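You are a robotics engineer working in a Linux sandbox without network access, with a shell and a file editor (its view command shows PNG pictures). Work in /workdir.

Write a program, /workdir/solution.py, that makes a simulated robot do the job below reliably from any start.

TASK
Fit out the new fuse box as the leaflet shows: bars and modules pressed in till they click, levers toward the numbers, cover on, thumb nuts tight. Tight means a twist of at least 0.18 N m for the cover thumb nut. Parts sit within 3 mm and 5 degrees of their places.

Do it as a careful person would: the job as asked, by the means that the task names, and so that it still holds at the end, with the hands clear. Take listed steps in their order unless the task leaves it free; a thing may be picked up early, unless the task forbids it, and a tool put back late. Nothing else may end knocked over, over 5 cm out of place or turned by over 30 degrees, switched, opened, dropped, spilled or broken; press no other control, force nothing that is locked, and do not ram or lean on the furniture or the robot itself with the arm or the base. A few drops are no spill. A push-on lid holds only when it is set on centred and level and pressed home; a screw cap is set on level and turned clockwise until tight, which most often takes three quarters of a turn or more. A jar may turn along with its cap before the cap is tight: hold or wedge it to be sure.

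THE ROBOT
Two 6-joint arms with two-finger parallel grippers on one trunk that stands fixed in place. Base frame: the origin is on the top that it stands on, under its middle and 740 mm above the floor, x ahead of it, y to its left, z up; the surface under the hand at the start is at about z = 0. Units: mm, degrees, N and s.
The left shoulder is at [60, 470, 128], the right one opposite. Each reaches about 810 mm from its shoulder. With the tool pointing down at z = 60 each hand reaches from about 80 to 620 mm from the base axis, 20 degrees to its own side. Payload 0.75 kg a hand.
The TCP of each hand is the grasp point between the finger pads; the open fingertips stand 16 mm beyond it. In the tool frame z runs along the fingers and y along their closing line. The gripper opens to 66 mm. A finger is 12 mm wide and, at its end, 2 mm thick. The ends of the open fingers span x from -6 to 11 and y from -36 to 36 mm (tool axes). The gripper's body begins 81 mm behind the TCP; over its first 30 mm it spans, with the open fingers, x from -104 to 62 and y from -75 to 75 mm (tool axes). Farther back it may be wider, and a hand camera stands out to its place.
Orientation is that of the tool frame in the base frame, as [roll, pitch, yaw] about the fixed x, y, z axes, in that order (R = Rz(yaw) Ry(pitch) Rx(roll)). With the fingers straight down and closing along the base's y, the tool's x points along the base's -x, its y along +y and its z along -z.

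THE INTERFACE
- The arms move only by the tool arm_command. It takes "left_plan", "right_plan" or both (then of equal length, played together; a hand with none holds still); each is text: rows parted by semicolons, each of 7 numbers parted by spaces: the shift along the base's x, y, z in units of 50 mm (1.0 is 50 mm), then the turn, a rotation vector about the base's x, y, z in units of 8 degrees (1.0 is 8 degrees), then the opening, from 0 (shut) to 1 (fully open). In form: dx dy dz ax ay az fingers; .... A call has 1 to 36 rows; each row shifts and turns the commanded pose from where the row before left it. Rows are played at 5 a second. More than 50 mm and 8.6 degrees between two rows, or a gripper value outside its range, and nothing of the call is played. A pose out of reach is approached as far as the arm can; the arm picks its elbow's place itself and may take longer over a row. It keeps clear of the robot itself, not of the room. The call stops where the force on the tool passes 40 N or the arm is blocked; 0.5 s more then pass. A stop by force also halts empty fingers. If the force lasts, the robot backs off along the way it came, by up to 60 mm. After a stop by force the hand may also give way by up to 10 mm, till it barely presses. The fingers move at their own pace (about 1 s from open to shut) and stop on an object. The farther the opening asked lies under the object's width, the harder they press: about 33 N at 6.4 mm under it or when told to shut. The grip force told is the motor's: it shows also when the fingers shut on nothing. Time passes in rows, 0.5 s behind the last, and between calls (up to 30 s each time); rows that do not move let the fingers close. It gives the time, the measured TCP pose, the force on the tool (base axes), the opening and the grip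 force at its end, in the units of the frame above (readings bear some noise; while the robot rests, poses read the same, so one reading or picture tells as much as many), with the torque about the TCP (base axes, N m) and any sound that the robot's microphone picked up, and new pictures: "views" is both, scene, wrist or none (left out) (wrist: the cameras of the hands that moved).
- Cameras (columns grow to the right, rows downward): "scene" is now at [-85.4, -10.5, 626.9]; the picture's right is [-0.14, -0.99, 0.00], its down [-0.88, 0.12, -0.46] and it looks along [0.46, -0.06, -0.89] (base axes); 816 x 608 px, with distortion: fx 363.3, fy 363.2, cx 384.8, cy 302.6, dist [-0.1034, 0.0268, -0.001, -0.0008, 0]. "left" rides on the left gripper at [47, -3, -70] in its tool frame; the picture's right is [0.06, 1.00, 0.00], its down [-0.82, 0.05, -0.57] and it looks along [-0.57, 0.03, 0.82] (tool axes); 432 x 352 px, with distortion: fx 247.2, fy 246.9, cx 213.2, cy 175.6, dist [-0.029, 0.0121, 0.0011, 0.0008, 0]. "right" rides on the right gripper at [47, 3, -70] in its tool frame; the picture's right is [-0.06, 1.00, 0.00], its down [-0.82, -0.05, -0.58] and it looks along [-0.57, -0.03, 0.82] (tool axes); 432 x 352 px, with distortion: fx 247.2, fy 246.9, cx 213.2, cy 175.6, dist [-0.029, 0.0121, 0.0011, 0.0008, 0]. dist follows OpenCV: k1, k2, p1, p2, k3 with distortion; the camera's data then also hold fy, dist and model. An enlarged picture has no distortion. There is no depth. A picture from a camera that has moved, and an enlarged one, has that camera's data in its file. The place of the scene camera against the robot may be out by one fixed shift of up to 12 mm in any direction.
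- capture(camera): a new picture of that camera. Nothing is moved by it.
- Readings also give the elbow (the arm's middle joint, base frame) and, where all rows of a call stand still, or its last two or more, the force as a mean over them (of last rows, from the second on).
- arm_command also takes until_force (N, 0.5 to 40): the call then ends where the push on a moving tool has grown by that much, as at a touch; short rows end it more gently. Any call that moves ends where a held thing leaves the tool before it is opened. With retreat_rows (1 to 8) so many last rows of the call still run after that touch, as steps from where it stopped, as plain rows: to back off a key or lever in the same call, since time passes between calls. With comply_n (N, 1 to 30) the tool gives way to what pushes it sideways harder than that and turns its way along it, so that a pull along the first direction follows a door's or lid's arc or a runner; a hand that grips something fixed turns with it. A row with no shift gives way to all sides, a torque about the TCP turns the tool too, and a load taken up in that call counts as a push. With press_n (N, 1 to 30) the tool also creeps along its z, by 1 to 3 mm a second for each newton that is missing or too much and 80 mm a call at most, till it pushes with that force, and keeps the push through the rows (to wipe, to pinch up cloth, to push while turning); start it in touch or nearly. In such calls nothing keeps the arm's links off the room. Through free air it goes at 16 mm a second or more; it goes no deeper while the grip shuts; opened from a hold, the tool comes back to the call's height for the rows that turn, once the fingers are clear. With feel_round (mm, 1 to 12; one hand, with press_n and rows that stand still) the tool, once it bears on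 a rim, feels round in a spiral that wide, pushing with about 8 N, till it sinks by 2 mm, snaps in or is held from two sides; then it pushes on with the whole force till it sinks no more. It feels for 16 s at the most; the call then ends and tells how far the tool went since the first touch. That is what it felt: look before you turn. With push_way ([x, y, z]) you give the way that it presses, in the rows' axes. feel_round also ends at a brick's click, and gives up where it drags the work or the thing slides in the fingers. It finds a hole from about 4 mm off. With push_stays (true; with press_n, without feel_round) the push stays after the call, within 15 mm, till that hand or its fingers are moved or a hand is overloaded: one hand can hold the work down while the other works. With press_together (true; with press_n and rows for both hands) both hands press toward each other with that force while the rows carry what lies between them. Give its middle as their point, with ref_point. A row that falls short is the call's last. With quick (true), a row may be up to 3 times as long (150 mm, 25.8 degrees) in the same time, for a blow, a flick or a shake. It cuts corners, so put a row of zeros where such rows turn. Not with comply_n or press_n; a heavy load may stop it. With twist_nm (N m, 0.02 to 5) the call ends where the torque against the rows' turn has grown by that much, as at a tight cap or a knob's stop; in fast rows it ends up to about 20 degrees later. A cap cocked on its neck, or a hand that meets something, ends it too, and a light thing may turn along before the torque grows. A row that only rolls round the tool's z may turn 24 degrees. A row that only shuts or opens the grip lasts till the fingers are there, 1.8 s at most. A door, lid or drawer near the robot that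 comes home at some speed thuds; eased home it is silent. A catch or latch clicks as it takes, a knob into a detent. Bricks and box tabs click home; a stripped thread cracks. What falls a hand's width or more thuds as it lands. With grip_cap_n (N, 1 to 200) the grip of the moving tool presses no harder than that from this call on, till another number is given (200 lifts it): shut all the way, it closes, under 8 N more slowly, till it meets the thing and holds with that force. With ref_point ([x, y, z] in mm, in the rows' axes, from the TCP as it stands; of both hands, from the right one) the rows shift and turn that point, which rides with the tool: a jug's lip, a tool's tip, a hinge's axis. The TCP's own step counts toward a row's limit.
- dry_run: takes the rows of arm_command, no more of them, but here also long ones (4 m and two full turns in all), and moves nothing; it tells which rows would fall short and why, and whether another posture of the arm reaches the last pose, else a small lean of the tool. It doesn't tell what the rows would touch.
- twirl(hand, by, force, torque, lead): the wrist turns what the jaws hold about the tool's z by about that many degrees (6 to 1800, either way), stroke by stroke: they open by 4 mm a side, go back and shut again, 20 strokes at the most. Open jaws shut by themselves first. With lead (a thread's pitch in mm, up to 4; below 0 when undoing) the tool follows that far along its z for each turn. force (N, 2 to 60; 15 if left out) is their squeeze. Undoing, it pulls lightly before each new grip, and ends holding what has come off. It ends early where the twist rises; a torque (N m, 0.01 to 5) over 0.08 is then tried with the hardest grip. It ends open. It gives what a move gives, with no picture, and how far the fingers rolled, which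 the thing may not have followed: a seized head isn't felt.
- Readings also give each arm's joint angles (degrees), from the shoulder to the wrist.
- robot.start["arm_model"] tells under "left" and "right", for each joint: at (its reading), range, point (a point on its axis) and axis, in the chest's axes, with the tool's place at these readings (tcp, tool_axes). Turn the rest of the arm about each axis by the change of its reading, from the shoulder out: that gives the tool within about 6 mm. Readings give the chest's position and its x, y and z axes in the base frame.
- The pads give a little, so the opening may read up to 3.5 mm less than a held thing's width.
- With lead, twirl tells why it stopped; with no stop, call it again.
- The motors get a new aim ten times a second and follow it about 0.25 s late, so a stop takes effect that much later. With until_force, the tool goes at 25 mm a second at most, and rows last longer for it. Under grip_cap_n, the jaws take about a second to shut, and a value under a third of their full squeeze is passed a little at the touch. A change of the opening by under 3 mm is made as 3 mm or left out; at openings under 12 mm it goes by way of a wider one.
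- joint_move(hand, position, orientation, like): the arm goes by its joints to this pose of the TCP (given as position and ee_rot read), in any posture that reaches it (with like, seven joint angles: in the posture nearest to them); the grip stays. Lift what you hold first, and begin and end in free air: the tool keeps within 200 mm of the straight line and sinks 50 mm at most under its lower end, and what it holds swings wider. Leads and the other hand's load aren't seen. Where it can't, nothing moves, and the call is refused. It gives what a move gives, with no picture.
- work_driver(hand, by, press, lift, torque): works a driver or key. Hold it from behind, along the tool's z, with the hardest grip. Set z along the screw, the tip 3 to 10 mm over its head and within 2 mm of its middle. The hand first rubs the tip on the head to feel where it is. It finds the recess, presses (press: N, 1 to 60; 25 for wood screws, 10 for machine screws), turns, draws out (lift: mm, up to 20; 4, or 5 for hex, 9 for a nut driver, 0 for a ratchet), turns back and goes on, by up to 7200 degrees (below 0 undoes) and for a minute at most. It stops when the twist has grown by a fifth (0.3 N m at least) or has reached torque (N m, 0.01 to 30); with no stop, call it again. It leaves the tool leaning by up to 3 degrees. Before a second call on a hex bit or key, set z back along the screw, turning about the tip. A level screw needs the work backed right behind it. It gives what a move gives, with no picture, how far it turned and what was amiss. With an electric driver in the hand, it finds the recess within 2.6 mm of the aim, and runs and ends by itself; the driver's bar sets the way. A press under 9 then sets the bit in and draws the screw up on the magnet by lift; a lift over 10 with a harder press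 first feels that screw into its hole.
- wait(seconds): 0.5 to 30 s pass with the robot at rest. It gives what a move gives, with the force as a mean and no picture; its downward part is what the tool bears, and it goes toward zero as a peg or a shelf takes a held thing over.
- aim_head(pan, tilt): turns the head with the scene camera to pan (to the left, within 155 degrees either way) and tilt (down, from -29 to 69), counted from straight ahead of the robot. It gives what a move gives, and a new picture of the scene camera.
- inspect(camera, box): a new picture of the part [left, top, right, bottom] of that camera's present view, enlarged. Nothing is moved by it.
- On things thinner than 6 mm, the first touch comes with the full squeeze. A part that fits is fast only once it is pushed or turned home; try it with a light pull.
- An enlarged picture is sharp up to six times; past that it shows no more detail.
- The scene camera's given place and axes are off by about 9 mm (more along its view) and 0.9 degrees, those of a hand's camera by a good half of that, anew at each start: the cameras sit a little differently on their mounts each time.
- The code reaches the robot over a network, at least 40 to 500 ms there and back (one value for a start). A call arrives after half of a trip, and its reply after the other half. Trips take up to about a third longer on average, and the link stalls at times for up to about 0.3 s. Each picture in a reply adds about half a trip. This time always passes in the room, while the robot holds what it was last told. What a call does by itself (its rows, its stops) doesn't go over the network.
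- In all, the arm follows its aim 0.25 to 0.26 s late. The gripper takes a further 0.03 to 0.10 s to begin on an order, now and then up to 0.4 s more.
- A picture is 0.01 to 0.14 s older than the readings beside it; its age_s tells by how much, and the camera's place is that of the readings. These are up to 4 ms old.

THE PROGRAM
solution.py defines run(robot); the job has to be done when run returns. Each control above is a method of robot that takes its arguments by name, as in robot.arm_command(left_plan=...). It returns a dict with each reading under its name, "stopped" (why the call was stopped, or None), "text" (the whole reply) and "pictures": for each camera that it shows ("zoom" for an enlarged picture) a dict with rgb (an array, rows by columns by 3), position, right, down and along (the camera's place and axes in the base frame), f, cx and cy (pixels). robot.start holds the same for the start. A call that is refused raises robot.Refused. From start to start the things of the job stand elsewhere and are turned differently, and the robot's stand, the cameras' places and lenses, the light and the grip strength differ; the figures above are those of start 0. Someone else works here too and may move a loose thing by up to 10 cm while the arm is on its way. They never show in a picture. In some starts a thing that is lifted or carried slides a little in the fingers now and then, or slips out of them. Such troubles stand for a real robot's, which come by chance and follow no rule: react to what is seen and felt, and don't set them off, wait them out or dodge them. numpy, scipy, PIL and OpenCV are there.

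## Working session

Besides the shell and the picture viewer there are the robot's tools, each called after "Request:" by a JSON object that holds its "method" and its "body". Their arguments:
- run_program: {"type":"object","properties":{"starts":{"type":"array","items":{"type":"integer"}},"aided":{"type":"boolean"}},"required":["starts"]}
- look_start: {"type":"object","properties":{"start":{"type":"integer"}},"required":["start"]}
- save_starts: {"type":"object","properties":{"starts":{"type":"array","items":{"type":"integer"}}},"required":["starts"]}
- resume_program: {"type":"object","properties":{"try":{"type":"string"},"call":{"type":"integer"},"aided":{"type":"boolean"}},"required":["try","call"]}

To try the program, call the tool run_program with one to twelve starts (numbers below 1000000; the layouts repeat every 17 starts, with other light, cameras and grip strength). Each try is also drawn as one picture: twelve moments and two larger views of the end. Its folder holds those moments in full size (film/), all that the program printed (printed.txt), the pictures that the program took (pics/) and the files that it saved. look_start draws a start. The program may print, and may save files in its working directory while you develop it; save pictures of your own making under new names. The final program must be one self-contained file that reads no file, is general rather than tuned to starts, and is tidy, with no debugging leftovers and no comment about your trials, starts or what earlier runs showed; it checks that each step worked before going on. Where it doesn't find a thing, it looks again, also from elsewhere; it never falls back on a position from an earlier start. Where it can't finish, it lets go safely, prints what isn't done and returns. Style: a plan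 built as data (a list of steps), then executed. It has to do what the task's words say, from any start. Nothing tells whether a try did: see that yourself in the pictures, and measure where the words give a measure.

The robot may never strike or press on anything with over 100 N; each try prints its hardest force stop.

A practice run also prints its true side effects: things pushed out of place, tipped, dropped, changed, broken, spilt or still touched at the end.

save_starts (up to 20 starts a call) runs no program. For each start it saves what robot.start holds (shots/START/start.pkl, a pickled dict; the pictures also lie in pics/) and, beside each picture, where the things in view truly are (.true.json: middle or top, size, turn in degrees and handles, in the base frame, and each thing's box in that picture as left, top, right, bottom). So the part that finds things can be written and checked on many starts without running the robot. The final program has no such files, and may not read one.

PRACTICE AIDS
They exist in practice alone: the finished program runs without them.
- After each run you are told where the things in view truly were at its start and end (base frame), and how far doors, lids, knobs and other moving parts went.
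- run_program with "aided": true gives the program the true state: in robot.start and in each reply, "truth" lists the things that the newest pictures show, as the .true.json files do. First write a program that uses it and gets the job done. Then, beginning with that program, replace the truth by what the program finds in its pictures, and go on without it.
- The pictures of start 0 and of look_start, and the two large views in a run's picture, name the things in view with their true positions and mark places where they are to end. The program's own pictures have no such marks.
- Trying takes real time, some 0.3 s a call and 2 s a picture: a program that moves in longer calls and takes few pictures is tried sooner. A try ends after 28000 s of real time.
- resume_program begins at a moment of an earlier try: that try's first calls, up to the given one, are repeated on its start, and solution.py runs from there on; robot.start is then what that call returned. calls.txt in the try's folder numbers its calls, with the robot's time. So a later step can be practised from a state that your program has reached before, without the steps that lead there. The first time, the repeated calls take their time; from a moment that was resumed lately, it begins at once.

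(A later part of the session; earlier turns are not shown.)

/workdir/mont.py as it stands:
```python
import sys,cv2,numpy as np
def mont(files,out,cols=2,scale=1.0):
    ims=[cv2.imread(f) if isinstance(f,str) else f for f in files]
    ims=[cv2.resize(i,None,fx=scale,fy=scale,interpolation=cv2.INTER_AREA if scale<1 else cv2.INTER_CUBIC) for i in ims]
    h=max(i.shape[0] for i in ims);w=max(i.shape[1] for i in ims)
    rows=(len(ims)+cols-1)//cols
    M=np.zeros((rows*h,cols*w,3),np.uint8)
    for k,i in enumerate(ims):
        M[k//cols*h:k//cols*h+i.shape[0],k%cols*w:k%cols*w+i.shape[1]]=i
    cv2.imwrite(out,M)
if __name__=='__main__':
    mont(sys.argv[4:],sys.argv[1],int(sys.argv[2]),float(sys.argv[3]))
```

```bash
cd /workdir && ls && wc -l src/*.py lib.py solution.py && cat solution.py && cat lib.py
```

```text
__pycache__
basefit.pkl
cal.pkl
calib.pkl
crop.py
dev0.py
dev1.py
dev2.py
dev3.py
f1.py
f2.py
f3.py
f4.py
f5.py
lib.py
modfit.pkl
mods.pkl
mont.py
old
p1.py
pics
runs
shots
solution.py
src
start0
surv34.pkl
surv38.pkl
surv40.pkl
surv42.pkl
surv44.pkl
surv47.pkl
surv48.pkl
surv50.pkl
u1.py
u2.py
u2b.py
v1.py
v2.py
v3.py
v4.py
v5.py
v6.py
view
w1.py
wristfit.pkl
zfit.pkl
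  155 src/a_geometry.py
  156 src/b_shapes.py
  217 src/c_parts.py
  363 src/d_vision.py
  156 src/e_arm.py
  169 src/f_planning.py
  175 src/g_table.py
   87 src/h_calibration.py
  314 src/i_job.py
   84 lib.py
    9 solution.py
 1885 total
import sys; sys.path.insert(0,'/workdir')
from lib import *
def run(robot):
    robot=Spy(robot);job=Job(robot);job.prepare();save(job,'prep')
    for k,st in enumerate(PLAN):
        job.carry_out(st);save(job,str(k))
        t=robot.truth()
        if 'base' in t: note('TRUTH',{n:np.round(difference(inverse(t['base'])@T,PLAN[[s.name for s in PLAN].index(n)].seat),0).tolist() for n,T in t.items() if n in [s.name for s in PLAN[:k+1]]})
    park(job.arms,job.table.room())
"""dev: load the sources into one namespace"""
import os;os.environ['OPENBLAS_NUM_THREADS']='1'
import glob,pickle,time,sys
for f in sorted(glob.glob('/workdir/src/*.py')): exec(compile(open(f).read(),f,'exec'))
from mont import mont
cv2.setNumThreads(1)
np.set_printoptions(suppress=True,linewidth=200,precision=2)
def draw(view,things,scale=2,crop=None,others=(),r=12):
    im=cv2.resize(view.rgb[:,:,::-1],None,fx=scale,fy=scale,interpolation=cv2.INTER_CUBIC)
    for k,(sh,T) in enumerate(things):
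        o=Outline(view,sh,T,[t for t in things if t[1] is not T]+list(others),5000)
        for u,v in (o.pixels+0.5)*scale-0.5: cv2.circle(im,(int(u*16),int(v*16)),r,[(255,0,255),(0,255,0),(255,128,0),(0,0,255)][k%4],-1,cv2.LINE_AA,4)
    if crop is not None:
        sh,T=things[0];uv=view.project(apply(T,sh.vertices))*scale;a=np.maximum(uv.min(0)-crop,0).astype(int);b=(uv.max(0)+crop).astype(int)
        im=im[a[1]:b[1],a[0]:b[0]]
    return im
def oldlog(s): return pickle.load(open(sorted(glob.glob(f'/workdir/runs/0[01]?_start{s}/log.pkl'))[-1],'rb'))
KINDS={s.name:s.kind for s in PLAN}
TN={'neutral terminal bar':['neutral bar'],'earth terminal bar':['earth bar'],'main switch':['main switch'],'earth leakage switch':['earth leakage switch'],'blank module':['blank module'],'fuse box cover':['cover'],
    'circuit breaker':[c+' breaker' for c in ('yellow','blue','orange','green','purple')],'cover thumb nut':['first thumb nut','second thumb nut'],'fuse box base':['base'],'fuse box leaflet':['leaflet']}
KINDS['base']=BASE;KINDS['leaflet']=LEAFLET
def truth_poses(truth):
    out={};cnt={}
    for t in truth:
        if t['name'] not in TN: continue
        k=cnt.get(t['name'],0);cnt[t['name']]=k+1;n=TN[t['name']][k];kind=KINDS[n];x,y,z=t['centre'];yaw=t['yaw']
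        if t['tilt']<45: T=shift(x,y,t['foot_top_z'][0])@turn(2,yaw)
        elif 'bar' in n: T=shift(x,y,z)@turn(2,yaw)@turn(0,90)@shift(z=-11.5)
        else: T=shift(x,y,z)@turn(2,yaw+180)@turn(1,-90)@shift(z=-t['size'][2]/2)
        out[n]=T
    return out
class FakeRobot:
    def __init__(s,n):
        d=glob.glob(f'/workdir/runs/01[23]_start{n}')[0];s.S=pickle.load(open(d+'/survey.pkl','rb'));s.start=s.S['start'];s.big=cv2.imread(d+'/big.jpg')[:,:,::-1];s.n=0
        s.arms=[Arm(s,h) for h in('left','right')]
        for a in s.arms: a.reply=s.S['reply']
        s.truth=truth_poses(s.start['truth'])
    def inspect(s,camera,box):
        s.n+=1
        if box[2]-box[0]>800: return {'pictures':{'zoom':s.S['full']}}
        c=s.start['pictures']['scene'];Kb=s.S['Kb'];l,t,r,b=box
        p=cv2.undistortPoints(np.array([[[l,t],[r,t],[l,b],[r,b]]],float),np.array([[c['f'],0,c['cx']],[0,c['f'],c['cy']],[0,0,1]]),c['dist'],P=Kb)[:,0] if 0 else cv2.undistortPoints(np.array([[l,t],[r,t],[l,b],[r,b]],float)[:,None],np.array([[c['f'],0,c['cx']],[0,c['f'],c['cy']],[0,0,1]]),c['dist'],P=Kb)[:,0]
        lo,hi=p.min(0),p.max(0);k=816/(hi-lo)[0]
        im=cv2.warpAffine(s.big,np.array([[k,0,-lo[0]*k],[0,k,-lo[1]*k]]),(816,606))
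        return {'pictures':{'zoom':dict(s.S['full'],rgb=im,f=Kb[0,0]*k,cx=(Kb[0,2]-lo[0])*k,cy=(Kb[1,2]-lo[1])*k)}}
SURV=[34,36,38,40,41,42,44,47,48,50]
NOTE={'n':0,'robot':None,'quiet':False}
def note(*a,view=None,draw=None,**k):
    NOTE['n']+=1;r=NOTE['robot']
    line=' '.join(('%.2f'%x if isinstance(x,float) else str(np.round(x,1)) if isinstance(x,np.ndarray) else str(x)) for x in a)
    if r is None:
        if not NOTE['quiet']: print(line)
        return
    with open('log.txt','a') as f: f.write('%d c%d t%.0f %s\n'%(NOTE['n'],r.calls,r.time,line))
    if view is not None:
        cv2.imwrite('n%04d.jpg'%NOTE['n'],globals()['draw'](view,draw or [],2,r=12),[cv2.IMWRITE_JPEG_QUALITY,85])
        pickle.dump(dict(png=cv2.imencode('.png',view.rgb)[1],f=view.f,centre=view.centre,T=view.T,poses=[T for _,T in draw or []]),open('n%04d.pkl'%NOTE['n'],'wb'))
def noted(path):
    d=pickle.load(open(path,'rb'));v=View(dict(rgb=cv2.imdecode(d['png'],1),f=d['f'],cx=d['centre'][0],cy=d['centre'][1]),d['T']);return v,d['poses']
class Spy:
    """counts calls, keeps truth"""
    def __init__(s,robot): s._r=robot;s.calls=0;s.time=robot.start.get('time_s',0);s.start=robot.start;s.Refused=robot.Refused;NOTE['robot']=s
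    def __getattr__(s,n):
        def call(**k):
            out=getattr(s._r,n)(**k);s.calls+=1;s.time=out.get('time_s',s.time)
            if 'text' in out and n!='inspect':
                with open('replies.txt','a') as f: f.write('c%d %s %s\n%s\n'%(s.calls,n,{a:(b if not isinstance(b,str) else b.count(';')+1) for a,b in k.items()},out['text']))
            return out
        return call
    def truth(s,cam='scene'): return truth_poses(s.capture(camera=cam).get('truth',[]))
def save(job,tag):
    t=job.table;r=NOTE['robot']
    S=dict(arms=[dict(offsets=a.offsets,shoulder=a.shoulder,mount=a.mount,read_mount=a.read_mount,opening=a.opening,lead=a.lead,reply={k:v for k,v in a.reply.items() if k!='pictures'},
        load=a.load and (PLAN.index(a.load.step),a.load.step.kind.grips.index(a.load.grip),a.load.in_hand)) for a in job.arms],start=r.start,
        table=dict(correction=t.correction,base=t.base,leaflets=t.leaflets,clutter=t.clutter,pan=t.pan,tilt=t.tilt,pans=t.pans),loose={PLAN.index(s):T for s,T in t.loose.items()},seated=[PLAN.index(s) for s in t.seated],
        calls=r.calls,seen_base=getattr(job,'seen_base',None))
    pickle.dump(S,open(f'state_{tag}.pkl','wb'));note('STATE',tag,'call',r.calls)
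def restore(robot,path):
    S=pickle.load(open(path,'rb'));robot.start=S['start'];robot.calls=S['calls'];job=Job(robot)
    for a,d in zip(job.arms,S['arms']):
        a.__dict__.update(d)
        if d['load']: st=PLAN[d['load'][0]];a.load=Load(st,st.kind.grips[d['load'][1]],d['load'][2],st.kind.shape)
    job.table.__dict__.update(S['table']);job.table.loose={PLAN[k]:T for k,T in S['loose'].items()};job.table.seated=[PLAN[k] for k in S['seated']];job.seen_base=S['seen_base']
    return job
```

```bash
cd /workdir && cat src/a_geometry.py src/b_shapes.py src/c_parts.py
```

```text
"""Fits out the fuse box: terminal bars, modules, cover and thumb nuts.

The job is a list of steps (PLAN). For each step the part is found by matching its shape with the pictures, brought
to its seat by as few grips as its pose and the arms' reach allow, lined up under the hand's camera and fastened.
Lengths are in millimetres and angles in degrees.
"""
import copy
import itertools
from dataclasses import dataclass, field, replace
from functools import cached_property, lru_cache

import cv2
import numpy as np
from scipy.optimize import least_squares
from scipy.spatial import ConvexHull
from scipy.spatial.transform import Rotation

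RANDOM = np.random.default_rng(0)


class Trouble(Exception):
    """Something did not go as planned."""


# ---------------------------------------------------------------------------
# Poses: 4 x 4 matrices, or stacks of them
# ---------------------------------------------------------------------------

def pose(position=(0, 0, 0), rotation=None):
    T = np.zeros(np.shape(position)[:-1] + (4, 4)) + np.eye(4)
    T[..., :3, 3] = position
    if rotation is not None:
        T[..., :3, :3] = rotation
    return T


def shift(x=0.0, y=0.0, z=0.0):
    return pose(np.stack(np.broadcast_arrays(x, y, z), -1))


def turn(axis, degrees):
    """A turn about axis 0, 1 or 2."""
    angle, i, j = np.radians(degrees), (axis + 1) % 3, (axis + 2) % 3
    T = np.zeros(np.shape(angle) + (4, 4)) + np.eye(4)
    T[..., i, i] = T[..., j, j] = np.cos(angle)
    T[..., j, i], T[..., i, j] = np.sin(angle), -np.sin(angle)
    return T


def inverse(T):
    return np.linalg.inv(T)


def apply(T, points):
    """The points in the outer frame; for a stack of poses, one set of points each."""
    origin = T[..., None, :3, 3] if T.ndim > 2 else T[:3, 3]
    return np.asarray(points, float) @ np.swapaxes(T[..., :3, :3], -1, -2) + origin


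def from_vector(v):
    """The pose with shift v[:3] and rotation vector v[3:]."""
    v = np.asarray(v, float)
    return pose(v[..., :3], Rotation.from_rotvec(v[..., 3:], degrees=True).as_matrix())


def difference(A, B):
    """The shift and the turn, in the outer axes, that take pose B to pose A."""
    between = Rotation.from_matrix(A[..., :3, :3] @ np.swapaxes(B[..., :3, :3], -1, -2))
    return np.concatenate([A[..., :3, 3] - B[..., :3, 3], between.as_rotvec(degrees=True)], -1)


def moved(T, v):
    """Pose T after a shift and a turn about its own origin, both in the outer axes."""
    step = from_vector(v)
    return pose(T[..., :3, 3] + step[..., :3, 3], step[..., :3, :3] @ T[..., :3, :3])


def raised(T, height):
    return shift(z=height) @ T


def size(v):
    return np.linalg.norm(v, axis=-1)


def unit(v):
    return v / (size(v)[..., None] + 1e-12)


def spreads(*sigmas, axes=None):
    """The information matrix for these standard errors of shift and turn, along the axes of a pose."""
    R = np.kron(np.eye(2), np.eye(3) if axes is None else axes[:3, :3])
    return R @ np.diag(1.0 / np.square(sigmas)) @ R.T


def evenly(shift_error, turn_error):
    return spreads(*[shift_error] * 3, *[turn_error] * 3)


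def swayed(centre, T, information):
    """The covariance of the pose T when it moves with a frame at `centre`, whose pose is known that well."""
    lever = np.eye(6)
    lever[:3, 3:] = np.radians(np.cross(np.eye(3), T[:3, 3] - centre)).T
    return lever @ np.linalg.inv(information) @ lever.T


DOWN = turn(1, 180)

# ---------------------------------------------------------------------------
# Arm kinematics. Joints: waist, shoulder, elbow, forearm roll, wrist, hand roll
# ---------------------------------------------------------------------------

SHOULDERS = {"left": np.array([60.0, 470.0, 128.0]), "right": np.array([60.0, -470.0, 128.0])}
UPPER_ARM, ELBOW_OFFSET, FOREARM, HAND_LENGTH = 300.0, 60.0, 300.0, 199.7
JOINT_AXES = (2, 1, 1, 2, 1, 2)
JOINT_LOW = np.array([-150.0, -75.0, 20.0, -115.0, 18.0, -168.0])
JOINT_HIGH = np.array([150.0, 70.0, 160.0, 115.0, 122.0, 168.0])


def joint_frames(shoulder, q):
    """Frames after each of the six joints, and the tool's."""
    q = np.moveaxis(np.asarray(q, float), -1, 0)
    steps = [pose(shoulder) @ turn(2, q[0]), turn(1, q[1]), shift(ELBOW_OFFSET, 0, UPPER_ARM) @ turn(1, q[2]),
             turn(2, q[3]), shift(z=FOREARM) @ turn(1, q[4]), turn(2, q[5]), shift(z=HAND_LENGTH)]
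    return list(itertools.accumulate(steps, np.matmul))


def tool_pose(shoulder, q):
    return joint_frames(shoulder, q)[-1]


def joints_for(shoulder, T):
    """Joint angles for a tool pose, with the elbow up; not numbers where it is too far."""
    wrist = T[..., :3, 3] - HAND_LENGTH * T[..., :3, 2] - shoulder
    upper, far = np.hypot(UPPER_ARM, ELBOW_OFFSET), size(wrist)
    line = np.arctan2(size(wrist[..., :2]), wrist[..., 2])
    with np.errstate(invalid="ignore"):
        first = line - np.arccos((upper ** 2 + far ** 2 - FOREARM ** 2) / (2 * upper * far))
        second = line + np.arccos((FOREARM ** 2 + far ** 2 - upper ** 2) / (2 * FOREARM * far))
    waist, lift = np.arctan2(wrist[..., 1], wrist[..., 0]), first - np.arctan2(ELBOW_OFFSET, UPPER_ARM)
    M = turn(1, -np.degrees(second)) @ turn(2, -np.degrees(waist)) @ T
    return np.degrees(np.stack([waist, lift, second - lift, np.arctan2(M[..., 1, 2], M[..., 0, 2]),
                                np.arccos(np.clip(M[..., 2, 2], -1, 1)), np.arctan2(M[..., 2, 1], -M[..., 2, 0])], -1))


def joint_margin(q):
    """Degrees left to the nearest limit. The wrist bends less where the gripper's back faces the forearm."""
    folded = JOINT_HIGH[4] - 0.45 * (np.abs(q[..., 5]) - 125.0) - q[..., 4]
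    return np.nan_to_num(np.minimum(np.minimum(q - JOINT_LOW, JOINT_HIGH - q).min(-1), folded), nan=-1e3)


def wrist_reach(q):
    """The level distance from the shoulder to the wrist."""
    lift, forearm = np.radians(q[..., 1]), np.radians(q[..., 1] + q[..., 2])
    return UPPER_ARM * np.sin(lift) + ELBOW_OFFSET * np.cos(lift) + FOREARM * np.sin(forearm)


# ---------------------------------------------------------------------------
# Shapes: rigid things made of convex, coloured pieces
# ---------------------------------------------------------------------------

COLOURS = {"table": (178, 140, 98), "wood": (156, 116, 79), "white": (218, 216, 211), "grey": (189, 184, 177),
           "floor": (162, 157, 153), "steel": (124, 123, 120), "copper": (140, 90, 64), "brass": (170, 130, 55),
           "dark": (54, 52, 51), "red": (196, 62, 58), "yellow": (221, 190, 77), "blue": (68, 106, 176),
           "orange": (210, 124, 60), "green": (90, 152, 79), "purple": (122, 82, 154), "slate": (160, 165, 174)}
COLOUR_NAMES = list(COLOURS)


def loft(colour, *levels):
    """A convex piece through rectangles (x0, x1, y0, y1, z)."""
    return np.array([(x, y, z) for x0, x1, y0, y1, z in levels for x in (x0, x1) for y in (y0, y1)], float), colour


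def block(colour, x0, x1, y0, y1, z0, z1):
    return loft(colour, (x0, x1, y0, y1, z0), (x0, x1, y0, y1, z1))


def rod(colour, x, y, radius, z0, z1, sides=16):
    angles = np.linspace(0, 2 * np.pi, sides, endpoint=False)
    return np.array([(x + radius * np.cos(a), y + radius * np.sin(a), z) for a in angles for z in (z0, z1)]), colour


def frame(colour, x, y, outer, inner, z0, z1):
    """Four blocks round an opening; outer and inner are half lengths and half widths."""
    (a, b), (c, d) = outer, inner
    return [block(colour, x - a, x + a, y - b, y - d, z0, z1), block(colour, x - a, x + a, y + d, y + b, z0, z1),
            block(colour, x - a, x - c, y - d, y + d, z0, z1), block(colour, x + c, x + a, y - d, y + d, z0, z1)]


class Shape:
    """Planes for ray casting, and samples of the edges and faces for matching with pictures."""

    def __init__(self, pieces, spacing=2.0):
        self.pieces, self.spacing = pieces, spacing
        self.vertices = np.vstack([vertices for vertices, _ in pieces])
        self.low, self.high = self.vertices.min(0), self.vertices.max(0)
        self.middle, self.span = (self.low + self.high) / 2, size(self.high - self.low)
        self.hulls = [ConvexHull(vertices) for vertices, _ in pieces]
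        planes = [np.unique(hull.equations.round(4) + 0.0, axis=0) for hull in self.hulls]
        self.planes = np.vstack(planes).astype(np.float32)
        self.first_plane = np.cumsum([0] + [len(p) for p in planes[:-1]])
        self.plane_piece = np.repeat(np.arange(len(planes)), [len(p) for p in planes])
        self.colours = np.array([COLOUR_NAMES.index(colour) for _, colour in pieces])

    def gaps(self, points):
        """For each point and piece, how far the point lies outside it (negative inside)."""
        heights = np.asarray(points, np.float32) @ self.planes[:, :3].T + self.planes[:, 3]
        return np.maximum.reduceat(heights, self.first_plane, axis=1)

    def piece_at(self, points):
        gaps = self.gaps(points)
        return np.where(gaps.min(1) < 0, gaps.argmin(1), -1)

    def cast(self, origin, rays):
        """Where rays first meet the shape, in ray lengths (inf for a miss), and on which plane."""
        rays = np.asarray(rays, np.float32)
        depth, plane = np.full(len(rays), np.inf), np.zeros(len(rays), int)
        with np.errstate(divide="ignore", invalid="ignore"):
            ends = (np.array([self.low, self.high])[:, None] - origin) / rays
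        near = np.flatnonzero(np.maximum(ends.min(0).max(1), 0) <= ends.max(0).min(1) + 1e-4)
        if len(near):
            rate = self.planes[:, :3] @ rays[near].T
            rate[np.abs(rate) < 1e-6] = 1e-6
            reach = -(self.planes[:, :3] @ np.float32(origin) + self.planes[:, 3])[:, None] / rate
            inward, outward = np.where(rate < 0, reach, np.float32(0)), np.where(rate > 0, reach, np.float32(np.inf))
            spans = list(zip(self.first_plane, [*self.first_plane[1:], len(self.planes)]))
            enter = np.array([inward[a:b].max(0) for a, b in spans])
            enter[enter >= np.array([outward[a:b].min(0) for a, b in spans])] = np.inf
            depth[near] = enter.min(0)
            plane[near] = np.where(self.plane_piece[:, None] == enter.argmin(0), inward, -1).argmax(0)
        return depth, plane

    def sees(self, eye, points):
        """Which points on the shape are in sight from the eye."""
        return self.cast(eye, points - eye)[0] > 1.0 - 0.8 / size(points - eye)

    @cached_property
    def cloud(self):
        """Points all over the surface, for telling how near the shape comes to other things."""
        spacing = max(self.spacing, self.span / 22)
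        points = [self.vertices]
        for hull in self.hulls:
            for a, b, c in hull.points[hull.simplices]:
                count = int(max(size(b - a), size(c - a), size(c - b)) / spacing * 1.5) + 1
                points.append([a + (i * (b - a) + j * (c - a)) / count for i in range(count + 1) for j in range(count + 1 - i)])
        points = np.vstack(points)
        return points[np.unique(np.floor(points / spacing), axis=0, return_index=True)[1]]

    @cached_property
    def edges(self):
        """Points on the edges, their directions and the normals of the two faces that meet there."""
        rows = []
        for index, hull in enumerate(self.hulls):
            for a, b in zip(np.repeat(np.arange(len(hull.neighbors)), 3), hull.neighbors.ravel()):
                if a < b and size(hull.equations[a] - hull.equations[b]) > 1e-3:
                    start, end = hull.points[np.intersect1d(hull.simplices[a], hull.simplices[b])]
                    count = max(1, round(size(end - start) / self.spacing))
                    rows += [(index, *start + (end - start) * (k + 0.5) / count, *unit(end - start),
                              *hull.equations[a, :3], *hull.equations[b, :3]) for k in range(count)]
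        piece, points, ways, first, second = np.split(np.array(rows), [1, 4, 7, 10], axis=1)
        cosine = np.sum(first * second, 1, keepdims=True)
        over_first = self.piece_at(points + 0.3 * unit(first * cosine - second) + 0.05 * first)
        over_second = self.piece_at(points + 0.3 * unit(second * cosine - first) + 0.05 * second)
        other = np.maximum(over_first, over_second)
        seam = (other >= 0) & (self.colours[other] == self.colours[piece[:, 0].astype(int)])
        keep = ((over_first < 0) | (over_second < 0)) & ~seam
        return points[keep], ways[keep], np.stack([first, second], 1)[keep]

    def edges_seen(self, eye, index):
        """Which of these edge samples show as an outline or a crease from the eye."""
        points, normals = self.edges[0][index], self.edges[2][index]
        facing = np.einsum("nij,nj->ni", normals, eye - points)
        sharp = np.sum(normals[:, 0] * normals[:, 1], 1) < 0.9
        seen = (facing.max(1) > 0) & ((facing.min(1) <= 0) | sharp)
        seen[seen] = self.sees(eye, points[seen])
        return seen

    @cached_property
    def sketch(self):
        """What shows of the shape from each of many directions."""
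        heights, angles = np.linspace(-0.99, 0.99, 120), np.arange(120) * np.pi * (3 - np.sqrt(5))
        directions = np.c_[np.sqrt(1 - heights ** 2)[:, None] * np.c_[np.cos(angles), np.sin(angles)], heights]
        points, ways, _ = self.edges
        sides = []
        for eye in self.middle + max(3 * self.span, 600) * directions:
            rays = RANDOM.uniform(self.low, self.high, (500, 3)) - eye
            depth, plane = self.cast(eye, rays)
            hit = np.flatnonzero(np.isfinite(depth))
            colours = self.colours[self.plane_piece[plane]]
            share = np.bincount(colours[hit])[colours[hit]] ** -0.5
            faces = RANDOM.choice(hit, 60, p=share / share.sum())
            edges = np.arange(len(points))[::1 + len(points) // 400]
            edges = edges[self.edges_seen(eye, edges)]
            across = unit(np.cross(ways[edges], points[edges] - eye)) * (4 + self.span / 80)
            beside = np.vstack([points[edges] + across, points[edges] - across])
            beside = beside[np.isinf(self.cast(eye, beside - eye)[0])]
            edges = edges[np.linspace(0, len(edges) - 1, 70).astype(int)]
            sides.append((eye + rays[faces] * depth[faces, None], colours[faces], points[edges], ways[edges],
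                          beside[np.linspace(0, len(beside) - 1, 30).astype(int)]))
        return Sketch(directions, *map(np.array, zip(*sides)))


@dataclass
class Sketch:
    """For each direction: points on the faces, points on the edges, and points just outside the outline."""
    directions: np.ndarray
    face_points: np.ndarray
    face_colours: np.ndarray
    edge_points: np.ndarray
    edge_ways: np.ndarray
    halo_points: np.ndarray


# ---------------------------------------------------------------------------
# The things of the job. The base's x runs along the rail toward slot 10, its y away from the numbers
# ---------------------------------------------------------------------------

SIDES = (-1, 1)
SLOT_PITCH, STUD_X, STUD_Y, HOLDER_X, HOLDER_Y = 18.0, 98.0, -60.0, 46.0, 61.6
FLOOR, RAIL_TOP, BLADE_TOP, HOLDER_FLOOR, HOLDER_TOP, POST_TOP, STUD_TOP = 23.3, 29.0, 32.8, 35.5, 41.0, 71.2, 81.0
FINGER_END = np.array([3.4, 0.0, 16.0])


def base_pieces():
    pieces = [block("wood", -135, 135, -98, 98, 0, 18), block("floor", -114.3, 114.3, -79.2, 79.2, 18, FLOOR),
              *frame("white", 0, 0, (116.9, 81.8), (114.3, 79.2), 18, 38.6),
              block("steel", -100.5, 100.5, -17, 17, FLOOR, RAIL_TOP)]
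    pieces += [block("copper", x - 0.5, x + 0.5, 24, 34.8, FLOOR, BLADE_TOP) for x in (np.arange(10) - 4.5) * SLOT_PITCH]
    for side in SIDES:
        x = side * HOLDER_X
        pieces += [block("white", x - 38.2, x + 38.2, HOLDER_Y - 10.7, HOLDER_Y + 10.7, FLOOR, HOLDER_FLOOR),
                   *frame("white", x, HOLDER_Y, (38.2, 10.7), (35.5, 8.0), HOLDER_FLOOR, HOLDER_TOP),
                   rod("white", side * 104, 60, 6, FLOOR, POST_TOP), rod("white", side * STUD_X, STUD_Y, 7, FLOOR, POST_TOP),
                   rod("brass", side * STUD_X, STUD_Y, 2.9, POST_TOP, STUD_TOP, 12)]
    return pieces


def module_pieces(slots, nose, lever=None):
    """A body on two feet, one of them slit for the blades; on top the nose with its lever and label."""
    w = slots * SLOT_PITCH / 2 - 0.4
    pieces = [block("grey", -w, w, -40.5, 40.5, 10, 44), block(nose, -w, w, -22.5, 22.5, 44, 65.6),
              loft("grey", (0.8 - w, w - 0.8, -40.5, -19.5, 0), (-w, w, -40.5, -17.9, 2.2), (-w, w, -40.5, -17.9, 10))]
    blades = (np.arange(slots) - (slots - 1) / 2) * SLOT_PITCH
    pieces += [loft("grey", (a + 0.8, b - 0.8, 19.5, 40.5, 0), (a, b, 17.9, 40.5, 2.2), (a, b, 17.9, 40.5, 10))
               for a, b in zip([-w, *blades + 1.1], [*blades - 1.1, w])]
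    if lever:
        pieces += [loft(lever, (1.9 - w, w - 1.9, -18, -7.6, 65.6), (1.9 - w, w - 1.9, -18, -13, 74)),
                   block("white", 1.4 - w, w - 1.4, 3, 19.1, 65.6, 66.3)]
    return pieces


def bar_pieces(colour):
    return [loft(colour, (-34, 34, -6, 6, 0), (-35, 35, -7, 7, 1.6), (-35, 35, -7, 7, 18)),
            block("brass", -31, 31, -4, 4, 18, 22.8), *(rod("grey", x, 0, 2.8, 22.8, 23.5, 9) for x in np.arange(-3, 4) * 8.5)]


def cover_pieces():
    return [*frame("white", 0, 0, (121, 86), (118, 83), 0, 41), *frame("white", 0, 0, (121, 86), (91, 23.5), 41, 44),
            block("slate", -45, 45, -59.7, -44, 44, 61.2),
            *(rod("dark", side * STUD_X, STUD_Y, 4, 44, 44.2, 12) for side in SIDES)]


def finger_pieces(opening, padding=0.0, whole=False):
    levels = ((-1.6, 8.4, 0.0, 1.5, 16), (-14.8, 16.2, 3.6, 18.4, -22))
    if whole:
        levels = (levels[0], (-22, 24, 4.0, 28.0, -42), (-22, 24, 4.0, 30.0, -62))
    return [loft("dark", *((x0 - padding, x1 + padding, side * (opening / 2 + inner - padding),
                            side * (opening / 2 + outer + padding), z + padding) for x0, x1, inner, outer, z in levels))
            for side in SIDES]


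@lru_cache(maxsize=None)
def fingers(opening):
    """The fingers as they hide things from the hand's camera."""
    return Shape(finger_pieces(opening, 1.5, True))


GRIPPER_BODY = Shape([block("dark", -32, 30, -77, 77, -102, -78), block("dark", -107, -32, -26, 26, -135, -88),
                      block("dark", 30, 64, -14, 14, -94, -66), block("dark", -40, 38, -32, 32, -225, -102)], 15)


@dataclass(eq=False)
class Grip:
    """A way to hold a part: the tool's pose in the part's frame. The fingers come down `beside` off it along its z."""
    T: np.ndarray
    width: float
    opening: float
    seat_cost: float = np.inf
    beside: float = 0.0


def grips(end, way, width, opening, **notes):
    """The two grips that bring the fingers' ends to a point, with the tool turned by `way` from straight down."""
    return [Grip(pose(end) @ way @ DOWN @ turn(2, flip) @ pose(-FINGER_END), width, opening, **notes) for flip in (0, 180)]


def module_grips(slots):
    """By the ends of the nose: from above, and slanting from either side."""
    found = []
    for lean in (0, 15, -15, 30, -30, 45, -45, 60, -60, 75, -75, 90, -90):
        sine = np.sin(np.radians(lean))
        end = (-sine * (4.0 if slots == 1 else 1.0), 0, 50.0 + 2.5 * abs(sine) + max(0.0, abs(lean) - 55) / 6)
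        found += grips(end, turn(1, lean), 45, 59, seat_cost={0: 0, 15: 8}.get(lean, np.inf))
    for grip in found:
        grip.seat_cost += 1.5 * (grip.T[0, 0] < 0)  # from the neighbour's side the hand's camera sees less
    return found


def bar_grips():
    """Across the body when it stands; across body and brass when it lies; by the brass's ends to stand it up."""
    found = []
    for lean in (0, 18, -18, 35, -35):
        low = 5.0 * abs(np.sin(np.radians(lean)))
        found += grips((0, 0, 12.5 + low * 0.7), turn(1, lean), 14, 26, seat_cost={0: 0, 18: 8}.get(abs(lean), np.inf))
        for side in SIDES:
            found += grips((0, side * (3.5 - low), 11.5), turn(0, side * 90) @ turn(1, lean), 23, 36)
    for side, lean in itertools.product(SIDES, (30, 38, 46, 54, 62)):
        sine, cosine = np.sin(np.radians(lean)), np.cos(np.radians(lean))
        found += grips((0, side * (4.5 - 5.0 * cosine), 18.0 + 5.0 * sine), turn(0, side * lean) @ turn(2, 90), 62, 66,
                       beside=4.5)
    return found


def nut_grips():
    """With the nut's axis through the tool's; from above to screw it on, slanting to fetch it from afar."""
    return [Grip(shift(z=5.0 + abs(lean) / 12) @ turn(2, yaw) @ turn(1, lean) @ DOWN @ shift(z=-FINGER_END[2]), 26, 40,
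                 seat_cost=np.inf if lean else 0) for yaw in range(0, 360, 30) for lean in (0, 20, -20, 35, -35)]


def cover_grips():
    return [grip for lean in (0, 15, -15, 30, -30)
            for grip in grips((0, -52, 46.0 + abs(lean) / 12), turn(1, lean), 16, 30, seat_cost=abs(lean) / 5)]


@dataclass(eq=False)
class Kind:
    """A shape, the colour that gives it away, the ways it can rest and be held, and the turns that change nothing."""
    shape: Shape
    colour: str
    sides: tuple = (np.eye(4),)
    grips: list = field(default_factory=list)
    symmetries: tuple = (0,)
    swing: float = 180.0

    @cached_property
    def rests(self):
        """Its poses on the table, with its middle over the origin."""
        turned = [apply(side, self.shape.vertices) for side in self.sides]
        return np.array([pose(-np.r_[(v.min(0) + v.max(0))[:2] / 2, v[:, 2].min()]) @ side
                         for v, side in zip(turned, self.sides)])

    def rest_of(self, T):
        return self.rests[np.argmax(self.rests[:, 2, :3] @ T[2, :3])]

    def levelled(self, T):
        """The nearest pose in which it rests on the table."""
        between, middle = T @ inverse(self.rest_of(T)), apply(T, self.shape.middle)
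        level = turn(2, np.degrees(np.arctan2(between[1, 0] - between[0, 1], between[0, 0] + between[1, 1]))) @ self.rest_of(T)
        return shift(*(middle - apply(level, self.shape.middle))[:2]) @ level

    def lookalikes(self, T):
        """The ways in which it could rest in the same place and direction."""
        return [T @ inverse(self.rest_of(T)) @ turn(2, yaw) @ rest for rest in self.rests for yaw in (0, 180)]


def module(slots, nose, lever=None):
    sides = (np.eye(4), turn(1, -90), turn(1, 90))
    return Kind(Shape(module_pieces(slots, nose, lever), 1.5), nose, sides, module_grips(slots))


def bar(colour):
    return Kind(Shape(bar_pieces(colour), 1.2), colour, (np.eye(4), turn(0, 90)), bar_grips(), (0, 180))


BASE = Kind(Shape(base_pieces(), 2.5), "steel")
LEAFLET_STEPS = Shape([block("white", -half, half, -212, 212, 0, 275 - 2.7 * half) for half in np.arange(7, 100, 5)])
LEAFLET = Kind(Shape([loft("white", (-96.5, 96.5, -210, 210, 0), (-1.5, 1.5, -210, 210, 265))], 6), "white", swing=10.0)
COVER = Kind(Shape(cover_pieces(), 2.5), "slate", grips=cover_grips())
NUT = Kind(Shape([rod("dark", 0, 0, 12.7, 5.8, 17, 24), rod("dark", 0, 0, 7, 0, 5.8)], 1.2), "dark", grips=nut_grips(),
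           symmetries=tuple(range(0, 360, 30)))


@dataclass(eq=False)
class Fastening:
    """How a part comes home. The heights count from its seat."""
    action: str
    over: float  # it passes over the other parts
    stages: tuple  # it is lined up
    guided: float  # it is within its guides
    resting: float  # it bears on its catch, seat or thread
    beside: float = 0.0  # how far aside it comes down, to keep off a neighbour


CLIP = Fastening("click_in", 50, (24, 12), 4.0, 3.0)
FIRST_ON_RAIL = Fastening("click_in", 60, (28, 15), 7.5, 5.0)
NEXT_ON_RAIL = Fastening("click_in", 82, (32, 15), 7.5, 5.0, beside=6.0)
LAY_ON = Fastening("lay_on", 60, (36, 23), 5.0, 0.0)
SCREW_ON = Fastening("screw_on", 35, (22, 15), 7.0, 5.0)


@dataclass(eq=False)
class Step:
    """One part of the leaflet: its seat on the base, and how it is fastened there."""
    name: str
    kind: Kind
    seat: np.ndarray
    fastening: Fastening


def slot(first, last=None):
    return shift(((first + (last or first)) / 2 - 5.5) * SLOT_PITCH, 0, FLOOR)


PLAN = [
    Step("neutral bar", bar("blue"), shift(-HOLDER_X, HOLDER_Y, HOLDER_FLOOR), CLIP),
    Step("earth bar", bar("green"), shift(HOLDER_X, HOLDER_Y, HOLDER_FLOOR), CLIP),
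    Step("main switch", module(2, "red", "dark"), slot(1, 2), FIRST_ON_RAIL),
    Step("earth leakage switch", module(2, "dark", "white"), slot(3, 4), NEXT_ON_RAIL),
    Step("yellow breaker", module(1, "yellow", "dark"), slot(5), NEXT_ON_RAIL),
    Step("blue breaker", module(1, "blue", "dark"), slot(6), NEXT_ON_RAIL),
    Step("orange breaker", module(1, "orange", "dark"), slot(7), NEXT_ON_RAIL),
    Step("green breaker", module(1, "green", "dark"), slot(8), NEXT_ON_RAIL),
    Step("purple breaker", module(1, "purple", "dark"), slot(9), NEXT_ON_RAIL),
    Step("blank module", module(1, "white"), slot(10), NEXT_ON_RAIL),
    Step("cover", COVER, shift(0, 0, POST_TOP - 41), LAY_ON),
    Step("first thumb nut", NUT, shift(-STUD_X, STUD_Y, POST_TOP + 3), SCREW_ON),
    Step("second thumb nut", NUT, shift(STUD_X, STUD_Y, POST_TOP + 3), SCREW_ON),
]
```

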